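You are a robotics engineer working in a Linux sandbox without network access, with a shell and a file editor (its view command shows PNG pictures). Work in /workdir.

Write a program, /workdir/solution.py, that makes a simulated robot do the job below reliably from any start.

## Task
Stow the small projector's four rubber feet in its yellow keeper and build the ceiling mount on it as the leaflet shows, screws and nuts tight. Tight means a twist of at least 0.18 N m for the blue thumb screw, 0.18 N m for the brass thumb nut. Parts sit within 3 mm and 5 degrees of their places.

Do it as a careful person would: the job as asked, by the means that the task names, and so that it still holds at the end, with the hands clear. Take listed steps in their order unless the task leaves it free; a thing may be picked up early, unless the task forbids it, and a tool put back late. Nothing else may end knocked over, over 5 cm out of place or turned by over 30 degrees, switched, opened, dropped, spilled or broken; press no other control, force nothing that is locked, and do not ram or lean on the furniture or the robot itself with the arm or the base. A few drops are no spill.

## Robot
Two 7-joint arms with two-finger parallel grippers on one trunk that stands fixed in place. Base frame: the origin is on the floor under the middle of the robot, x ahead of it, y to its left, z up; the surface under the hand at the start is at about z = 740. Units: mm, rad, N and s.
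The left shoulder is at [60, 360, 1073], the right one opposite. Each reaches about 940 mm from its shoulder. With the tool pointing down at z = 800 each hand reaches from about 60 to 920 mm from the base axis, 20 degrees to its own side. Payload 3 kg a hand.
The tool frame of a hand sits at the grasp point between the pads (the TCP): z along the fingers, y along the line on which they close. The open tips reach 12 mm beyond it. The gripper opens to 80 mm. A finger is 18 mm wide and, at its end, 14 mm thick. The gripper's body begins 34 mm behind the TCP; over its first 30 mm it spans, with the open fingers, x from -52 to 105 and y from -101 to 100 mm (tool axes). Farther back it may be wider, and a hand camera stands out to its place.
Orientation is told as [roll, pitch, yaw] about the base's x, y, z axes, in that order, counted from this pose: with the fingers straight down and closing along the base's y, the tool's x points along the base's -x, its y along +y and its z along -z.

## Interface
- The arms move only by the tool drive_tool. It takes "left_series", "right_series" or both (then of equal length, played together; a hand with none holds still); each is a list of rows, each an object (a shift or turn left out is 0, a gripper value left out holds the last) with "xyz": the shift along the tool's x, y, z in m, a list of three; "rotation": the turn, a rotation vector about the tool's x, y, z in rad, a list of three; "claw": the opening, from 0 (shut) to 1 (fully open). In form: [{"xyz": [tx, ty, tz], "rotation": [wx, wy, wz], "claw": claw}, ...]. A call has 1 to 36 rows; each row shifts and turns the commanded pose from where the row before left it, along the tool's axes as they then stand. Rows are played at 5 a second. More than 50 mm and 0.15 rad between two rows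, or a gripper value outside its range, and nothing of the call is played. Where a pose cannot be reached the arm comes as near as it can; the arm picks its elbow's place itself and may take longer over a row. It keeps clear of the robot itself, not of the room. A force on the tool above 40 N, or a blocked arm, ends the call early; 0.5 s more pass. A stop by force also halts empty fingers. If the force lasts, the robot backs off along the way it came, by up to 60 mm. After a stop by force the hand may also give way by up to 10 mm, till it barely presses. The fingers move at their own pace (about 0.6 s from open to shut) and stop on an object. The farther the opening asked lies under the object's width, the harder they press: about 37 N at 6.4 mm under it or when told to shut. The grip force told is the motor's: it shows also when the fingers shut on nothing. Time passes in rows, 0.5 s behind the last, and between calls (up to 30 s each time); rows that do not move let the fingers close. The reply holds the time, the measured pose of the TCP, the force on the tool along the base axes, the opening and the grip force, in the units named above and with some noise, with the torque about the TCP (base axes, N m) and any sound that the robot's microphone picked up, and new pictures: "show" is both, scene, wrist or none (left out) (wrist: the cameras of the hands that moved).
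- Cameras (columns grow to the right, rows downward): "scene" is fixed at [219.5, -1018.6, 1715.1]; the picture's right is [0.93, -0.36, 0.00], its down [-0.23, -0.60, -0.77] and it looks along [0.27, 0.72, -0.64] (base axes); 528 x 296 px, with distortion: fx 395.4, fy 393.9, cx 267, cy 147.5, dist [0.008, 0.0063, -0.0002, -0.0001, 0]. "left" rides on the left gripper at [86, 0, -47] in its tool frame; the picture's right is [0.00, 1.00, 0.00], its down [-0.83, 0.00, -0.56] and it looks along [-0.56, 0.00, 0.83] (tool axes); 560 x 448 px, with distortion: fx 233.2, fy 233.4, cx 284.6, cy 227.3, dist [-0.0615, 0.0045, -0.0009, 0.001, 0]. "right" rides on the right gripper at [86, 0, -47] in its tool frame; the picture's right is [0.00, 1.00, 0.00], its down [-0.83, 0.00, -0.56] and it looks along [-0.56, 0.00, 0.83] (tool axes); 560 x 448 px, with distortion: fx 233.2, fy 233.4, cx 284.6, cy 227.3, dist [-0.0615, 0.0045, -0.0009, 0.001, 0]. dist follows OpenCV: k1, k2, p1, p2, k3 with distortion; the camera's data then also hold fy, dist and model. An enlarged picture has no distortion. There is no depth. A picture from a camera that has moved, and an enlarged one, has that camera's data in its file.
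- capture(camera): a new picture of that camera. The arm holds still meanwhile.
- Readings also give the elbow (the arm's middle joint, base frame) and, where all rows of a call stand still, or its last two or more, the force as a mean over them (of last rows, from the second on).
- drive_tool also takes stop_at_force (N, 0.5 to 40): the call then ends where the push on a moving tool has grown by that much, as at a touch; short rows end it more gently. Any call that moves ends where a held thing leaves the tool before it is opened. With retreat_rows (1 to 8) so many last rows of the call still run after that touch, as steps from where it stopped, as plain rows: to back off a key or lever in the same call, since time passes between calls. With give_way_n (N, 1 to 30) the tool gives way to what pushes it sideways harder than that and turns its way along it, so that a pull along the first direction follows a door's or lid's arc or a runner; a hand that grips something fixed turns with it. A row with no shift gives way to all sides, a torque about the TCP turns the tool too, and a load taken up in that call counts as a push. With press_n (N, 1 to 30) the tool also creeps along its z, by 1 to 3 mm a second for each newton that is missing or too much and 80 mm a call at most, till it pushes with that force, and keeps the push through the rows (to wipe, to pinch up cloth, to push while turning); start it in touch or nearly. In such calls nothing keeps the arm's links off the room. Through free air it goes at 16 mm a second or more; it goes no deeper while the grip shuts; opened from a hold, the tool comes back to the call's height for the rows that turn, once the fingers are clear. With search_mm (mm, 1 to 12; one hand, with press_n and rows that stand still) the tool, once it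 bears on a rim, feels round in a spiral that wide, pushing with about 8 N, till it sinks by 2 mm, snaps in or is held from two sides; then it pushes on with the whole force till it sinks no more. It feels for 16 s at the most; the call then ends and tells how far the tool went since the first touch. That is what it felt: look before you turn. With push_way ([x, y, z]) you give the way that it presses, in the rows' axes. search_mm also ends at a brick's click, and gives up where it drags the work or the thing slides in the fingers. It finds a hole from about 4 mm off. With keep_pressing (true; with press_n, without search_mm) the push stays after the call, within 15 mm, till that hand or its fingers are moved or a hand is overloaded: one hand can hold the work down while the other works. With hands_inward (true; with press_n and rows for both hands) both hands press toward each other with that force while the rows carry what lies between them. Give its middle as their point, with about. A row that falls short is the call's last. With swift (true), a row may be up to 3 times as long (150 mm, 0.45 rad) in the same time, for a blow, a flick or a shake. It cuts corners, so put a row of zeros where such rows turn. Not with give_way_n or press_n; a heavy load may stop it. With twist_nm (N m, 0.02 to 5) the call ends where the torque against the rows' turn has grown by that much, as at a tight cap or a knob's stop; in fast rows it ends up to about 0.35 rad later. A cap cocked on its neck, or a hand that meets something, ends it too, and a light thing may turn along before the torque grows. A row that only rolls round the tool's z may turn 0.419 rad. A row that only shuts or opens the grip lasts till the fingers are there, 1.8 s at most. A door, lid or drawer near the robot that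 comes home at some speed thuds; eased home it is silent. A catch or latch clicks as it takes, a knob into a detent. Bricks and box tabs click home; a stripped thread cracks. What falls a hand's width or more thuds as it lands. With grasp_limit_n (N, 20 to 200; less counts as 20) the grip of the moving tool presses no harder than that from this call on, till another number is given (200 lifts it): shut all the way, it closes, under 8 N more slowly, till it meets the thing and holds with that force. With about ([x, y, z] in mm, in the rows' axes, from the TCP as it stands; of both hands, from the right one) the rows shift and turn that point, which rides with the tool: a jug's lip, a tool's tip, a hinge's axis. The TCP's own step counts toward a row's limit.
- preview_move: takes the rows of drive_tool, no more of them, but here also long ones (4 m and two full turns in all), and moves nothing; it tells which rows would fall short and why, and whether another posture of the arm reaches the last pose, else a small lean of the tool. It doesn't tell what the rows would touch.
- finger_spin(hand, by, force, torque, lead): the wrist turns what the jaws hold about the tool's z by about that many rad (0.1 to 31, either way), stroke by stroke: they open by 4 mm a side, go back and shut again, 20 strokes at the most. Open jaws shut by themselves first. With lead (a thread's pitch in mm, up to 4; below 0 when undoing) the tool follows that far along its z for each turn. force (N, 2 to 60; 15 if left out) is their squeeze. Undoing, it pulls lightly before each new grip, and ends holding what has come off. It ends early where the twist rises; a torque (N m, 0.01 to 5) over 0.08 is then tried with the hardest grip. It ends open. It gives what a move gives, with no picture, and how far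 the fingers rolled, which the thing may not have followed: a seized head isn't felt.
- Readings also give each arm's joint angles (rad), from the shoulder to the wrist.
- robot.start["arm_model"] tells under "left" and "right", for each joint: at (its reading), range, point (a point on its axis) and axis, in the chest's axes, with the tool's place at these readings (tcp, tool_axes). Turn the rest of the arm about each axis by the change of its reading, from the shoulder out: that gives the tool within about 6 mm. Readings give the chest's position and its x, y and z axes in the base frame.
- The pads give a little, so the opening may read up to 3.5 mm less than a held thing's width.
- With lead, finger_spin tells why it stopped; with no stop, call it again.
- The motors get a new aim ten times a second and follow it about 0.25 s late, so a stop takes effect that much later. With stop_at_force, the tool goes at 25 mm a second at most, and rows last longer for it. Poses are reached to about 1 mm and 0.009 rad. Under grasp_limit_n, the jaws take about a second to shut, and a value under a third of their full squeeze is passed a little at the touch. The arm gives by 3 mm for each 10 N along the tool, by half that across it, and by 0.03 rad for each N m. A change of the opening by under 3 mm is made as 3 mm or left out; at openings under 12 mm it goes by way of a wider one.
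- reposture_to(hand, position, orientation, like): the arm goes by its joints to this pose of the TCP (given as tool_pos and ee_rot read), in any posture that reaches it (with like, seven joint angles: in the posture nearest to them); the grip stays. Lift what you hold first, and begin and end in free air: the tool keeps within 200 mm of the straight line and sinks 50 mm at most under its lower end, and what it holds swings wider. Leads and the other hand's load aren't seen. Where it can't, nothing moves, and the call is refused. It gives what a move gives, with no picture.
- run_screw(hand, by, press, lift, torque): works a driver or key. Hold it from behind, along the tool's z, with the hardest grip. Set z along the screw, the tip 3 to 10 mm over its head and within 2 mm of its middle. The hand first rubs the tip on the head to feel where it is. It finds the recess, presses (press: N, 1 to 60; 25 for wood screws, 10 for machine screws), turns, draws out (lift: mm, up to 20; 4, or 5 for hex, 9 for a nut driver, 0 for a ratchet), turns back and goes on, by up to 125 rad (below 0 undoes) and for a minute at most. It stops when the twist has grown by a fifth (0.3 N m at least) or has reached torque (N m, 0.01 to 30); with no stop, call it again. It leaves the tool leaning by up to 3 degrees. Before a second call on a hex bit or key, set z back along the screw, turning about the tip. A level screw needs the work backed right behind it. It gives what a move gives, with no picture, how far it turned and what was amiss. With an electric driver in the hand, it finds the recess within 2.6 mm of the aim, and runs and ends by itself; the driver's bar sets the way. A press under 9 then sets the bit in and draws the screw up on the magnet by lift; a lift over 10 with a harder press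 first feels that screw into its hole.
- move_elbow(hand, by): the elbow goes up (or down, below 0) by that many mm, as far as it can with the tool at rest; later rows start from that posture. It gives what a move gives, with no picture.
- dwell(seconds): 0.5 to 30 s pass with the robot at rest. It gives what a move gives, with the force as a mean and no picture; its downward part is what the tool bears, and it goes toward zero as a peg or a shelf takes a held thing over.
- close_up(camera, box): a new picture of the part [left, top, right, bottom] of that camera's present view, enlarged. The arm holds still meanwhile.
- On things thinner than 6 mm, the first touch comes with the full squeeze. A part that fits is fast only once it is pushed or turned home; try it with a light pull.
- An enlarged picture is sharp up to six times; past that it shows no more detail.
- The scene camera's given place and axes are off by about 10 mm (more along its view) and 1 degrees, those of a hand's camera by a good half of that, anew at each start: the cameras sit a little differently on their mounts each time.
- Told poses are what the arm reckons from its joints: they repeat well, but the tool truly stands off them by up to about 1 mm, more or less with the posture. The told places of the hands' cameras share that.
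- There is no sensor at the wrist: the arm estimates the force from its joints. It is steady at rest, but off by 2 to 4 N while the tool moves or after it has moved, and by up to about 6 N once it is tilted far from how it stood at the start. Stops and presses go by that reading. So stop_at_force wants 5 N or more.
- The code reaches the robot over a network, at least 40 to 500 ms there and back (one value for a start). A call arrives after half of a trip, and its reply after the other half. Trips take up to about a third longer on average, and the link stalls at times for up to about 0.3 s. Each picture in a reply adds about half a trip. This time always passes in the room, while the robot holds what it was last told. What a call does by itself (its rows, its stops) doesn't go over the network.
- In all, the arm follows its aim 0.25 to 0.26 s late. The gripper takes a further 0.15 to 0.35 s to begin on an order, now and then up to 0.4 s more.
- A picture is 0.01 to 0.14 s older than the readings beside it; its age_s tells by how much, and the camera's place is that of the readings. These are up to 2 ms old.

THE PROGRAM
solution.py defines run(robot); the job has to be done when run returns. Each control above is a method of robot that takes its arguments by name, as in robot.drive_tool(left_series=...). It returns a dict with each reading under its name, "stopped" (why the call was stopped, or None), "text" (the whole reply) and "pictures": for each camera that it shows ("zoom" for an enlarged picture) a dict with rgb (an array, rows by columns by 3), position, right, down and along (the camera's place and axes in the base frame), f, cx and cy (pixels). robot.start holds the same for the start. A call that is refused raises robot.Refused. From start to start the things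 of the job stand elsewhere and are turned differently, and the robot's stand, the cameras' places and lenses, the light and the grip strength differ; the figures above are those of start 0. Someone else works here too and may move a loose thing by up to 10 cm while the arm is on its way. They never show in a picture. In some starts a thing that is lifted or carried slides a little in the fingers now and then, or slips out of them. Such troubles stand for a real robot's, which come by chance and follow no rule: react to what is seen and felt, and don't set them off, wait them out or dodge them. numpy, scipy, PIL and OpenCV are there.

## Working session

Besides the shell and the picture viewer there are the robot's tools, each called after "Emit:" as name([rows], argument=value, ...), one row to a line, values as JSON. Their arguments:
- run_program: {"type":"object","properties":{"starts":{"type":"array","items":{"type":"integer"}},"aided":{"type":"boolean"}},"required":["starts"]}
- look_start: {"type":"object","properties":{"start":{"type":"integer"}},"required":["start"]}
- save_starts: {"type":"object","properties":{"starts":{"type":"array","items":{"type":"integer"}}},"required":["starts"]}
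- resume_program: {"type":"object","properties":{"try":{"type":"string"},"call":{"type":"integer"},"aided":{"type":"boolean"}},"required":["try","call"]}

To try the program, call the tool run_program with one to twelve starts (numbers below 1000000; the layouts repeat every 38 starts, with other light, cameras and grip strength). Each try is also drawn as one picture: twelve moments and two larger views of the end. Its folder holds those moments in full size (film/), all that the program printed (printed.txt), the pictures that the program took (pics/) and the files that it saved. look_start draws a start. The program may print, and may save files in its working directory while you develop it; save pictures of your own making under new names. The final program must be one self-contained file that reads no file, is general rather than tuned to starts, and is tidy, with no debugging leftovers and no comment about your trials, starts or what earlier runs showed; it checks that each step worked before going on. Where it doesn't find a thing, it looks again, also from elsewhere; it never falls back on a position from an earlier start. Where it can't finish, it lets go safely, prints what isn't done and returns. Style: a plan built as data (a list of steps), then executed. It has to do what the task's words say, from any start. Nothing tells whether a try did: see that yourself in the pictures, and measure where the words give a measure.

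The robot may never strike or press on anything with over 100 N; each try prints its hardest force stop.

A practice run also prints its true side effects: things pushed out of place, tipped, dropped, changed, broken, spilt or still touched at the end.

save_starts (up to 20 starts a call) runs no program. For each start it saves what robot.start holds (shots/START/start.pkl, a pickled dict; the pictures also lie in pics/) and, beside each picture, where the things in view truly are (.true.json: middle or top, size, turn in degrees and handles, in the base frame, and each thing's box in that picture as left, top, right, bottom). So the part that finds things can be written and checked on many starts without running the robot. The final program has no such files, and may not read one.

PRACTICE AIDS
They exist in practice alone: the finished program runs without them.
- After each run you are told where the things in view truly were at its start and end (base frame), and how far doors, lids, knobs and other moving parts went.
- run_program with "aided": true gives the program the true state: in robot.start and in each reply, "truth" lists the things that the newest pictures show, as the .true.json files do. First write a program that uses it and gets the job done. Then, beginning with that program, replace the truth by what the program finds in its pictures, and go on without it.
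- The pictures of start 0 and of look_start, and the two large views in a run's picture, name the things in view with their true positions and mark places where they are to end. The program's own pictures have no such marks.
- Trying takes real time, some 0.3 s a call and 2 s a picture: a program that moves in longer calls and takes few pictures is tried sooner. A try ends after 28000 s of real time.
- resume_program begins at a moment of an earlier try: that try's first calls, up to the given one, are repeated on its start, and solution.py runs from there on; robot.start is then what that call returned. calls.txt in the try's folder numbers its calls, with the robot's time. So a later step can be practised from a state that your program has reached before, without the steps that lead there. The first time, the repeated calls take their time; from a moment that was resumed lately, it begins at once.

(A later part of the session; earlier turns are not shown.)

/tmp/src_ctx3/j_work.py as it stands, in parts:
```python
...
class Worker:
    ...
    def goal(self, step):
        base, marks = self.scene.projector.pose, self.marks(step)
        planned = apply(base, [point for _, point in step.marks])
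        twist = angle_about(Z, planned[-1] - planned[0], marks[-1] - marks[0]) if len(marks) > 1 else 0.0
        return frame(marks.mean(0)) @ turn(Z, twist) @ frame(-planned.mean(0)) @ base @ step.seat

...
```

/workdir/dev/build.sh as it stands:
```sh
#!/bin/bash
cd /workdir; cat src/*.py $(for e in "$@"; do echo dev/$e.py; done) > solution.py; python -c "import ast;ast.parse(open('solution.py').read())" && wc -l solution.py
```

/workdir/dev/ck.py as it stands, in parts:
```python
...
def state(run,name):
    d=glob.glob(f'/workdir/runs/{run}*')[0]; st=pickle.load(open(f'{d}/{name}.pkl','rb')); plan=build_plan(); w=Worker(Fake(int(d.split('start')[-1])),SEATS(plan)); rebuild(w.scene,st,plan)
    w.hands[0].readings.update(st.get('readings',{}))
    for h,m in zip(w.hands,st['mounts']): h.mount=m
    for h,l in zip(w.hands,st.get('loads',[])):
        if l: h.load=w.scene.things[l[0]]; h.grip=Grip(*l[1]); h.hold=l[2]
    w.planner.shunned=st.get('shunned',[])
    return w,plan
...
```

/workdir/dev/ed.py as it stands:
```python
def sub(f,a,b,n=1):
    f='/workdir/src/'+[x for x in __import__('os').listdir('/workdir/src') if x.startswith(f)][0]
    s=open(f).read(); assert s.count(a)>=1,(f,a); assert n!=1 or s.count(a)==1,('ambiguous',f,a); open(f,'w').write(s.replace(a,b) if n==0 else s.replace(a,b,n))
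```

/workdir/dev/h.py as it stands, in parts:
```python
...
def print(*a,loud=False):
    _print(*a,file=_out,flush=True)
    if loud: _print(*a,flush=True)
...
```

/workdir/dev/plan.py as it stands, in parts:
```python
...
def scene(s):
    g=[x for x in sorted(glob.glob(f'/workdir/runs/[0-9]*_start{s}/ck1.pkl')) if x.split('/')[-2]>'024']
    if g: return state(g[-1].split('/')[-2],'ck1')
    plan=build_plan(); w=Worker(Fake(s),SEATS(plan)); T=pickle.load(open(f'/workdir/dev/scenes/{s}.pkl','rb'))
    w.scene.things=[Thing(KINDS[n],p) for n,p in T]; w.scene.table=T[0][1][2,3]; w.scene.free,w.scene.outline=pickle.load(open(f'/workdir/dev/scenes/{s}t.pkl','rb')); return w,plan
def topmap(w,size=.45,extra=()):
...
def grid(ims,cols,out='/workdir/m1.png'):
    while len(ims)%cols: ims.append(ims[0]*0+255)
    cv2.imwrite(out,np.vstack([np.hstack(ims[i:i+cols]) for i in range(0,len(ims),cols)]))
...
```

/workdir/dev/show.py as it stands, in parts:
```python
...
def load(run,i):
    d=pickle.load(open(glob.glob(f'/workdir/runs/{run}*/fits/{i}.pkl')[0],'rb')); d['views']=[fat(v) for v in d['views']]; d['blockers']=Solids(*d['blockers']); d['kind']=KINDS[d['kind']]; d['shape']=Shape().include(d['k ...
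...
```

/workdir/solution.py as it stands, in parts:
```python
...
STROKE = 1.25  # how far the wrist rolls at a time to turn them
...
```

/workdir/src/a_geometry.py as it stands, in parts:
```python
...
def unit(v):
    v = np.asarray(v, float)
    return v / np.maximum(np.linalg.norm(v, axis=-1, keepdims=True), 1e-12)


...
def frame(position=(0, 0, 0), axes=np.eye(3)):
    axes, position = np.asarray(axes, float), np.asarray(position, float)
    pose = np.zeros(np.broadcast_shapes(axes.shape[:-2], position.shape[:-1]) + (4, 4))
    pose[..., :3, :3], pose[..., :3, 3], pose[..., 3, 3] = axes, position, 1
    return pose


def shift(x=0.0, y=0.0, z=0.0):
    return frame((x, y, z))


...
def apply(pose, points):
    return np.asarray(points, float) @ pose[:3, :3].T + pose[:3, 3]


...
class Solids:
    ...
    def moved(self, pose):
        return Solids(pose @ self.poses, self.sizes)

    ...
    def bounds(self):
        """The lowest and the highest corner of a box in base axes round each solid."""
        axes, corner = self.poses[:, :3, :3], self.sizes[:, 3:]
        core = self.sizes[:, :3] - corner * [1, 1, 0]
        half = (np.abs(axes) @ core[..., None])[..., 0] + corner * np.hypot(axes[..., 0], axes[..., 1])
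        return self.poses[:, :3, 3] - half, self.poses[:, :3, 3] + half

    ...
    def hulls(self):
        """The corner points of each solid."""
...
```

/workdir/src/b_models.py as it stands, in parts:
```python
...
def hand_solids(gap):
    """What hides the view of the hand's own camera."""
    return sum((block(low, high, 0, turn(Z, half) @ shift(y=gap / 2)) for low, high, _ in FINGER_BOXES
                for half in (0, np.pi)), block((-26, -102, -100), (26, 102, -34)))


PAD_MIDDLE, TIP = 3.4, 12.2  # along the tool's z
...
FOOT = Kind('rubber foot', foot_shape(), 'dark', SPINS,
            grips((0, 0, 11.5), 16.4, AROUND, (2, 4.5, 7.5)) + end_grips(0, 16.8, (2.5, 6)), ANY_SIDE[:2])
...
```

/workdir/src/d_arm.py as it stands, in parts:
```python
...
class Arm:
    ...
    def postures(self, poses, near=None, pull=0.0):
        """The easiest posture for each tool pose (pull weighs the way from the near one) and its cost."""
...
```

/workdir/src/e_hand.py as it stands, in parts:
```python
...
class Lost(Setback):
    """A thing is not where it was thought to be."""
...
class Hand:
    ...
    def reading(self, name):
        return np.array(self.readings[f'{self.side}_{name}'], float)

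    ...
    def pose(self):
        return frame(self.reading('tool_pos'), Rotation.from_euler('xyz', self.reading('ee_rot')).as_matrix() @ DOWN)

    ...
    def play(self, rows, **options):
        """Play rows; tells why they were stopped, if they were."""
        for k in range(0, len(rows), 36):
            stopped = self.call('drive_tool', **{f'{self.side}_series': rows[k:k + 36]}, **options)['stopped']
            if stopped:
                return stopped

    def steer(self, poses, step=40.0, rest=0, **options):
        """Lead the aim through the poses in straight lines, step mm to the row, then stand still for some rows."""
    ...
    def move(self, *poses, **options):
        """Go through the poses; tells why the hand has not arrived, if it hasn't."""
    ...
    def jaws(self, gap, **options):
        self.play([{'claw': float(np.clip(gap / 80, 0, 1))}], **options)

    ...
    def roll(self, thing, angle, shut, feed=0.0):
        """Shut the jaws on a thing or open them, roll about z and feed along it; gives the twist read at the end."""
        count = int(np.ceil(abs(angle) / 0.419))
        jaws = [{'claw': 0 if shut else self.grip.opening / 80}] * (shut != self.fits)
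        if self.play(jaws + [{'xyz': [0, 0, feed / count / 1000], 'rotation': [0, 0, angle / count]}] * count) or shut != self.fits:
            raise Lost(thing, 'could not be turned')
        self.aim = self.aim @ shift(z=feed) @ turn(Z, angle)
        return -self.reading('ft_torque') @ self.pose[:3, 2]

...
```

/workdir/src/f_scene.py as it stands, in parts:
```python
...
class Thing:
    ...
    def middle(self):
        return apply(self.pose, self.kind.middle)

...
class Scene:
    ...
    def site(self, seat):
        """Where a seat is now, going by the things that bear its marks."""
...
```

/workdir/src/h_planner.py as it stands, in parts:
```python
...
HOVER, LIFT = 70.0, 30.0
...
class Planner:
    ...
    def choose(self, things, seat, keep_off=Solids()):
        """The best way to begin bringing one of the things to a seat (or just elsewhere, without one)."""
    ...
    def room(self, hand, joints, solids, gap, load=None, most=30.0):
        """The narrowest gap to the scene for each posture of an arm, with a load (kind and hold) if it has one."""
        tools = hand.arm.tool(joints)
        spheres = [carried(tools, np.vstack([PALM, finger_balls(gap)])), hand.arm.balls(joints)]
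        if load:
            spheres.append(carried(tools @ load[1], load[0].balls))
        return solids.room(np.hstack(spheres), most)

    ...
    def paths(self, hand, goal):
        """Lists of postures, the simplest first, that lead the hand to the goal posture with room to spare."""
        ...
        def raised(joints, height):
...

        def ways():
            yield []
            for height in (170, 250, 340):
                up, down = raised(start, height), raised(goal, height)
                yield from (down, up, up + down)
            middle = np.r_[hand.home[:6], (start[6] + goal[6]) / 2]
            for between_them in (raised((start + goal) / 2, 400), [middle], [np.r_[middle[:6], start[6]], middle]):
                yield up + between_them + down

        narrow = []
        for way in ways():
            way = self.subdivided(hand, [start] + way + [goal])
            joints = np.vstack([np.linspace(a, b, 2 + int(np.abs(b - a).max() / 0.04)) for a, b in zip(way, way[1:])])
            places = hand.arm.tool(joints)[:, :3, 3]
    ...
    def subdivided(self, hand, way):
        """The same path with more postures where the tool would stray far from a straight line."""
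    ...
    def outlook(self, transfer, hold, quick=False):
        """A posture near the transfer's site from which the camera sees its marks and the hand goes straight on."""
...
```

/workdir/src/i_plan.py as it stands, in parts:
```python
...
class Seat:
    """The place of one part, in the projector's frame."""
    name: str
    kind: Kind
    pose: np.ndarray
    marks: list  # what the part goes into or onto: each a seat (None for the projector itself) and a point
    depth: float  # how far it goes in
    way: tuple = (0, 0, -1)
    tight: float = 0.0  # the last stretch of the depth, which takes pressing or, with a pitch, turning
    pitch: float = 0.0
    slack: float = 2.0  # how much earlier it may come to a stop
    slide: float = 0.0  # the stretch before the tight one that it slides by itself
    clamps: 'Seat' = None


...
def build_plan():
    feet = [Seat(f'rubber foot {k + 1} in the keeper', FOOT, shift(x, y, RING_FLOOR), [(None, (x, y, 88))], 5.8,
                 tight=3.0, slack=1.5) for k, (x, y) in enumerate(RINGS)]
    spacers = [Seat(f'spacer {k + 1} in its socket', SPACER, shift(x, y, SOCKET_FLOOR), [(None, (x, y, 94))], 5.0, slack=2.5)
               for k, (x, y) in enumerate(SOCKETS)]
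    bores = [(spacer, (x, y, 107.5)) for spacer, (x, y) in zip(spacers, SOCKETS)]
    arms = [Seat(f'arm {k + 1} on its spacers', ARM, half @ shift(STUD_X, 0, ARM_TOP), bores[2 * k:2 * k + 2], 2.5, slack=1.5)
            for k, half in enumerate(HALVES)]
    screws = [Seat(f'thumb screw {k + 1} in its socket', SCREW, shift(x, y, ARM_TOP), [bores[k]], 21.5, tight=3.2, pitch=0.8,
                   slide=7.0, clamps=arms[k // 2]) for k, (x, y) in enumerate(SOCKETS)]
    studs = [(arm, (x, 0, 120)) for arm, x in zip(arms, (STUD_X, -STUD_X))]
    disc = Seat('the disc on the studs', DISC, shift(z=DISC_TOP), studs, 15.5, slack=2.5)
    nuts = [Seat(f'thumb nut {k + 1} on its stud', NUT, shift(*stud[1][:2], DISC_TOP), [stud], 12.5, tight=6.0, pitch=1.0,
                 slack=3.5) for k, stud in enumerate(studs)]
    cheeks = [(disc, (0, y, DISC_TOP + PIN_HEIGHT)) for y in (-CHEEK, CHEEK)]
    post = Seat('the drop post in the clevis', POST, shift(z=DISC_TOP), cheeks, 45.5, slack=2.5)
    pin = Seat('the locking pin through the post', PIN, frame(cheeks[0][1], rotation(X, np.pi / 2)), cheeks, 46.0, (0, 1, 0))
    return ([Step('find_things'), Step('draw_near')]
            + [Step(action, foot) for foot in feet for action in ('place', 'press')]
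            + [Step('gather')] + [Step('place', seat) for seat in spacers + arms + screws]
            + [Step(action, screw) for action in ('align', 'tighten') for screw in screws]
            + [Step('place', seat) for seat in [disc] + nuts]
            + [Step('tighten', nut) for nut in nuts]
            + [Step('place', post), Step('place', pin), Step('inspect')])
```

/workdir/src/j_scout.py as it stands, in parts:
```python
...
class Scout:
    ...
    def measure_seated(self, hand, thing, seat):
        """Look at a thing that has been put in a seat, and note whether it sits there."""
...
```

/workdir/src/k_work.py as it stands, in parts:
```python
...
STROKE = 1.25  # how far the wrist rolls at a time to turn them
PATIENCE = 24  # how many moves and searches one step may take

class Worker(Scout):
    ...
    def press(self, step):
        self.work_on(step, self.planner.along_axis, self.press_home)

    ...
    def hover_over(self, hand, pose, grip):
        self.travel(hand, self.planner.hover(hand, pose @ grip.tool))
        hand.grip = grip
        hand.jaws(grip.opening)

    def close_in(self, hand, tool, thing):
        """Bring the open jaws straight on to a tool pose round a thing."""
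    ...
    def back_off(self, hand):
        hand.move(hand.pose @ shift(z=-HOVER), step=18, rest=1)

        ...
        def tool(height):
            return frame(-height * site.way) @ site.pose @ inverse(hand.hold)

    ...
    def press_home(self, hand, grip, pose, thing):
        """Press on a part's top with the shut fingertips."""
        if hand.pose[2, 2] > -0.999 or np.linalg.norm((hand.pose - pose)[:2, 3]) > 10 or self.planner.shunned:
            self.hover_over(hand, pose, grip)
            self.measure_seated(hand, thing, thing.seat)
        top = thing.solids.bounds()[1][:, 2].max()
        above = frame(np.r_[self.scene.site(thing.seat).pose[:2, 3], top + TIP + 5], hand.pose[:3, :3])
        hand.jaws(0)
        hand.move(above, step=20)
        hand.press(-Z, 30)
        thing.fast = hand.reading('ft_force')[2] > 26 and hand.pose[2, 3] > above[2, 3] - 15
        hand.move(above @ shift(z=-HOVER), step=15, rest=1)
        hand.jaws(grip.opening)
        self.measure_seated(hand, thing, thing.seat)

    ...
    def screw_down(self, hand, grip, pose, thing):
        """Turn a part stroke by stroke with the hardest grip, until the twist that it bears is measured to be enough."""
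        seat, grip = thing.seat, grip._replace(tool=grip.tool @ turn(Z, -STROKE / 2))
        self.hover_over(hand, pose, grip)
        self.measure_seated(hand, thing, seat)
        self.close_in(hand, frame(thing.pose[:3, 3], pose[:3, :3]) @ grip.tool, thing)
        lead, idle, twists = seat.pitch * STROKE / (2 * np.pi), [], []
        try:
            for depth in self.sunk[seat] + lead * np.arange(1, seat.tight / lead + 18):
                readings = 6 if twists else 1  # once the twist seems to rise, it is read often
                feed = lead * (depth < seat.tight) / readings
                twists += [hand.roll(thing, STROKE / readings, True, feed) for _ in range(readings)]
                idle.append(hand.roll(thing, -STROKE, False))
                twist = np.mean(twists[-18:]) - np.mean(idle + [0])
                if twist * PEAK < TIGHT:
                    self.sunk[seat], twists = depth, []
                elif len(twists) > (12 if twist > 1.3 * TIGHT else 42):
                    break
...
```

```bash
cd /workdir; sed -n 722,745p runs/035_start6/calls.txt | tr '\n' ';'; sed -n 332,342p runs/035_start6/log.txt | cut -c1-200; grep -n "pressed" runs/035_start*/log.txt | cut -c1-100; grep -n "screw_shape" -A4 src/b_models.py | head
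```

```text
722 959.5 s drive_tool;723 961.8 s drive_tool;724 963.7 s drive_tool;725 965.5 s drive_tool;726 967.3 s drive_tool;727 969.4 s drive_tool;728 971.0 s drive_tool;729 971.9 s drive_tool;730 972.8 s drive_tool;731 973.6 s drive_tool;732 974.5 s drive_tool;733 975.3 s drive_tool;734 978.1 s drive_tool;735 979.5 s drive_tool;736 980.5 s drive_tool;737 981.4 s drive_tool;738 982.2 s drive_tool;739 983.1 s drive_tool;740 985.2 s drive_tool;741 986.9 s drive_tool;742 989.8 s reposture_to;743 993.4 s reposture_to;744 994.5 s dwell;745 994.7 s close_up;  fit#157 locate_projector projector ok sup 0.42/0.69 n 1024 d [ 4.21  4.73 -0.58] rot 3.6
   projector moved by 14.4
  fit#158 measure_projector projector ok sup 0.45/0.68 n 342 d [-2.24  2.95  0.96] rot 0.2
  fit#159 measure_site spacer UNCLEAR sup 0.00 n 0 d [0. 0. 0.] rot 0.0
  fit#160 measure_seated thumb screw ok sup 0.74/0.71 n 140 d [-0.8   0.38 -1.16] rot 9.7
   sits True out 2.24 aside 0.82 angle 1.3
   strokes 3 *48/-5 *40/-3 *45/14 [0.8 0.3 0.2]
  fit#161 measure_projector projector ok sup 0.71/0.72 n 349 d [-0.59 -0.07  0.03] rot 0.1
  fit#162 measure_site spacer UNCLEAR sup 0.00 n 0 d [0. 0. 0.] rot 0.0
  fit#163 measure_seated thumb screw ok sup 0.32/0.75 n 122 d [ 0.1  -1.06  2.16] rot 1.3
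   sits True out 2.16 aside 1.07 angle 1.3
runs/035_start2/log.txt:33:   pressed z 850.80 [-10.1   6.5  30.5]
runs/035_start2/log.txt:53:   pressed z 850.70 [-8.6  4.2 29. ]
runs/035_start2/log.txt:73:   pressed z 850.40 [-10.5  -9.1  30.3]
runs/035_start2/log.txt:93:   pressed z 850.40 [-11.1  -5.   31.8]
runs/035_start3/log.txt:34:   pressed z 851.40 [1.1 1.6 0.9]
runs/035_start3/log.txt:38:   pressed z 850.90 [-11.6   4.2  28.9]
runs/035_start3/log.txt:58:   pressed z 850.70 [-9.7  6.6 28.5]
runs/035_start3/log.txt:78:   pressed z 850.70 [-10.4   5.9  29.2]
runs/035_start3/log.txt:98:   pressed z 850.70 [-7.8  7.  27.9]
runs/035_start6/log.txt:33:   pressed z 851.00 [-9.9  4.2 30.4]
runs/035_start6/log.txt:55:   pressed z 855.20 [-2.2  1.8 30.6]
runs/035_start6/log.txt:60:   pressed z 854.00 [-8.2  6.  29.9]
runs/035_start6/log.txt:65:   pressed z 853.80 [-9.5  6.9 29.8]
runs/035_start6/log.txt:70:   pressed z 850.90 [-11.6   7.9  29.8]
runs/035_start6/log.txt:90:   pressed z 851.10 [-7.2 -6.6 28.3]
runs/035_start6/log.txt:110:   pressed z 851.20 [-4.6 -5.5 29.1]
runs/035_start7/log.txt:33:   pressed z 850.60 [-11.2   5.5  30.1]
runs/035_start7/log.txt:53:   pressed z 850.50 [-8.6 -5.1 30.3]
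runs/035_start7/log.txt:73:   pressed z 850.60 [-12.1  -4.4  30.3]
runs/035_start7/log.txt:93:   pressed z 850.80 [-11.    5.9  30.1]
44:def screw_shape():
45-    return Shape(1.0).lathe([(0, -22.3), (1.7, -22.3), (2.25, -21.4), (2.25, 0), (8.4, 0), (8.4, 2.1), (4.9, 2.1), (4.9, 7),
46-                             (12.7, 7, 0.9), (12.7, 19, 0.9), (0, 19)])
47-
48-
--
230:SCREW = Kind('thumb screw', screw_shape(), 'blue', SPINS,
231-             grips((0, 0, 13), 25.8, AROUND, (0, 3, 6)) + end_grips(-22.3, 19, (0, 3.5)),
232-             ANY_SIDE[1:], ((Y, 0), (Y, 70), (Y, 110)), (7, 19),
233-             grips((0, 0, 13), 25.8, BACKWARDS, (3, 6)) + grips((0, 0, -15), 4.5, [*AROUND, *BACKWARDS], (2, 5, 7), 0.5))
```

```bash
cd /workdir; sed -n 38,76p runs/035_start6/log.txt | cut -c1-150; sed -n 28,40p runs/035_start3/log.txt | cut -c1-260; grep -n "foot_shape" -A3 src/b_models.py | head -5
```

```text
STEP 4 place rubber foot 2 in the keeper
   sits False out 7.00 aside 194.33 angle 0.0
 transfer rubber foot left [569. 139. 838.] -> [560.  57. 822.] final lean [0, 0] w 16.4  cpu 44
  fit#10 sight rubber foot ok sup 0.85 n 76 d [ 0.35 -0.07  0.41] rot 0.1
   gap 14.6
  fit#11 measure_hold rubber foot ok sup 0.70/0.84 n 48 d [ 0.22 -1.5  -1.13] rot 7.9
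  fit#12 measure_projector projector ok sup 0.71 n 546 d [ 0.26 -0.73 -0.34] rot 0.0
  fit#13 measure_hold rubber foot ok sup 0.84 n 48 d [ 0.13 -0.27 -0.24] rot 0.2
   lowered touch [-0.69 -0.02  0.68] [-0.1  0.4  0.2]
  fit#14 measure_projector projector ok sup 0.79 n 599 d [ 0.22  0.08 -0.12] rot 0.0
  fit#15 measure_seated rubber foot ok sup 0.78 n 64 d [-0.23  0.32  0.76] rot 1.0
   sits True out 3.76 aside 0.39 angle 1.0
== checkpoint step 5 call 176 t 214.5 cpu 45
STEP 5 press rubber foot 2 in the keeper
  fit#16 measure_projector projector ok sup 0.76 n 648 d [-0.32  0.4   0.32] rot 0.0
  fit#17 measure_seated rubber foot ok sup 0.74/0.75 n 64 d [-0.24  0.39 -0.07] rot 1.1
   sits True out 2.93 aside 0.46 angle 1.1
   pressed z 855.20 [-2.2  1.8 30.6]
  fit#18 measure_projector projector ok sup 0.75 n 630 d [ 0.11 -0.04 -0.01] rot 0.0
  fit#19 measure_seated rubber foot ok sup 0.77 n 61 d [0.01 0.21 2.24] rot 1.6
   sits False out 2.24 aside 0.21 angle 1.6
   sits True out 2.24 aside 0.21 angle 1.6
   pressed z 854.00 [-8.2  6.  29.9]
  fit#20 measure_projector projector ok sup 0.77 n 625 d [-0.3   0.07  0.03] rot 0.0
  fit#21 measure_seated rubber foot ok sup 0.80 n 62 d [0.03 0.23 2.3 ] rot 1.5
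   sits False out 2.30 aside 0.24 angle 1.5
   sits True out 2.30 aside 0.24 angle 1.5
   pressed z 853.80 [-9.5  6.9 29.8]
  fit#22 measure_projector projector ok sup 0.76 n 634 d [ 0.32 -0.22  0.02] rot 0.0
  fit#23 measure_seated rubber foot ok sup 0.81 n 62 d [0.11 0.2  2.31] rot 1.7
   sits False out 2.31 aside 0.23 angle 1.7
   sits True out 2.31 aside 0.23 angle 1.7
   pressed z 850.90 [-11.6   7.9  29.8]
  fit#24 measure_projector projector ok sup 0.72 n 639 d [ 0.23  0.02 -0.24] rot 0.1
  fit#25 measure_seated rubber foot ok sup 0.92 n 55 d [0.01 0.29 0.75] rot 0.5
   sits True out 0.75 aside 0.29 angle 0.5
== checkpoint step 6 call 218 t 261.2 cpu 46
STEP 6 place rubber foot 3 in the keeper
   sits False out 7.00 aside 174.82 angle 0.0
  fit#6 measure_projector projector ok sup 0.80 n 559 d [0.42 0.61 0.37] rot 0.0
  fit#7 measure_seated rubber foot ok sup 0.93 n 64 d [-0.34  0.07  0.53] rot 0.7
   sits True out 3.53 aside 0.35 angle 0.7
== checkpoint step 3 call 145 t 180.2 cpu 41
STEP 3 press rubber foot 1 in the keeper
   [148 drive_tool STOP: stopped in row 8 (left hand): the force on the tool passed its limit at 61 N (the readings are from after the stop); the commanded pose is now the measured one] [1.1 1.6 0.9]
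   pressed z 851.40 [1.1 1.6 0.9]
  fit#8 measure_projector projector ok sup 0.76 n 632 d [-0.13  0.15 -0.03] rot 0.0
  fit#9 measure_seated rubber foot ok sup 0.91 n 57 d [-0.05  0.48 -1.33] rot 0.9
   sits True out 1.67 aside 0.48 angle 0.9
   pressed z 850.90 [-11.6   4.2  28.9]
  fit#10 measure_projector projector ok sup 0.76 n 612 d [-0.07 -0.2   0.05] rot 0.0
  fit#11 measure_seated rubber foot ok sup 0.92 n 56 d [0.16 0.23 0.85] rot 0.5
35:def foot_shape():
36-    return Shape(1.0).lathe([(0, 0), (8.2, 0, 1.5), (8.2, 16.8, 2.0), (0, 16.8)])
37-
38-
--
```

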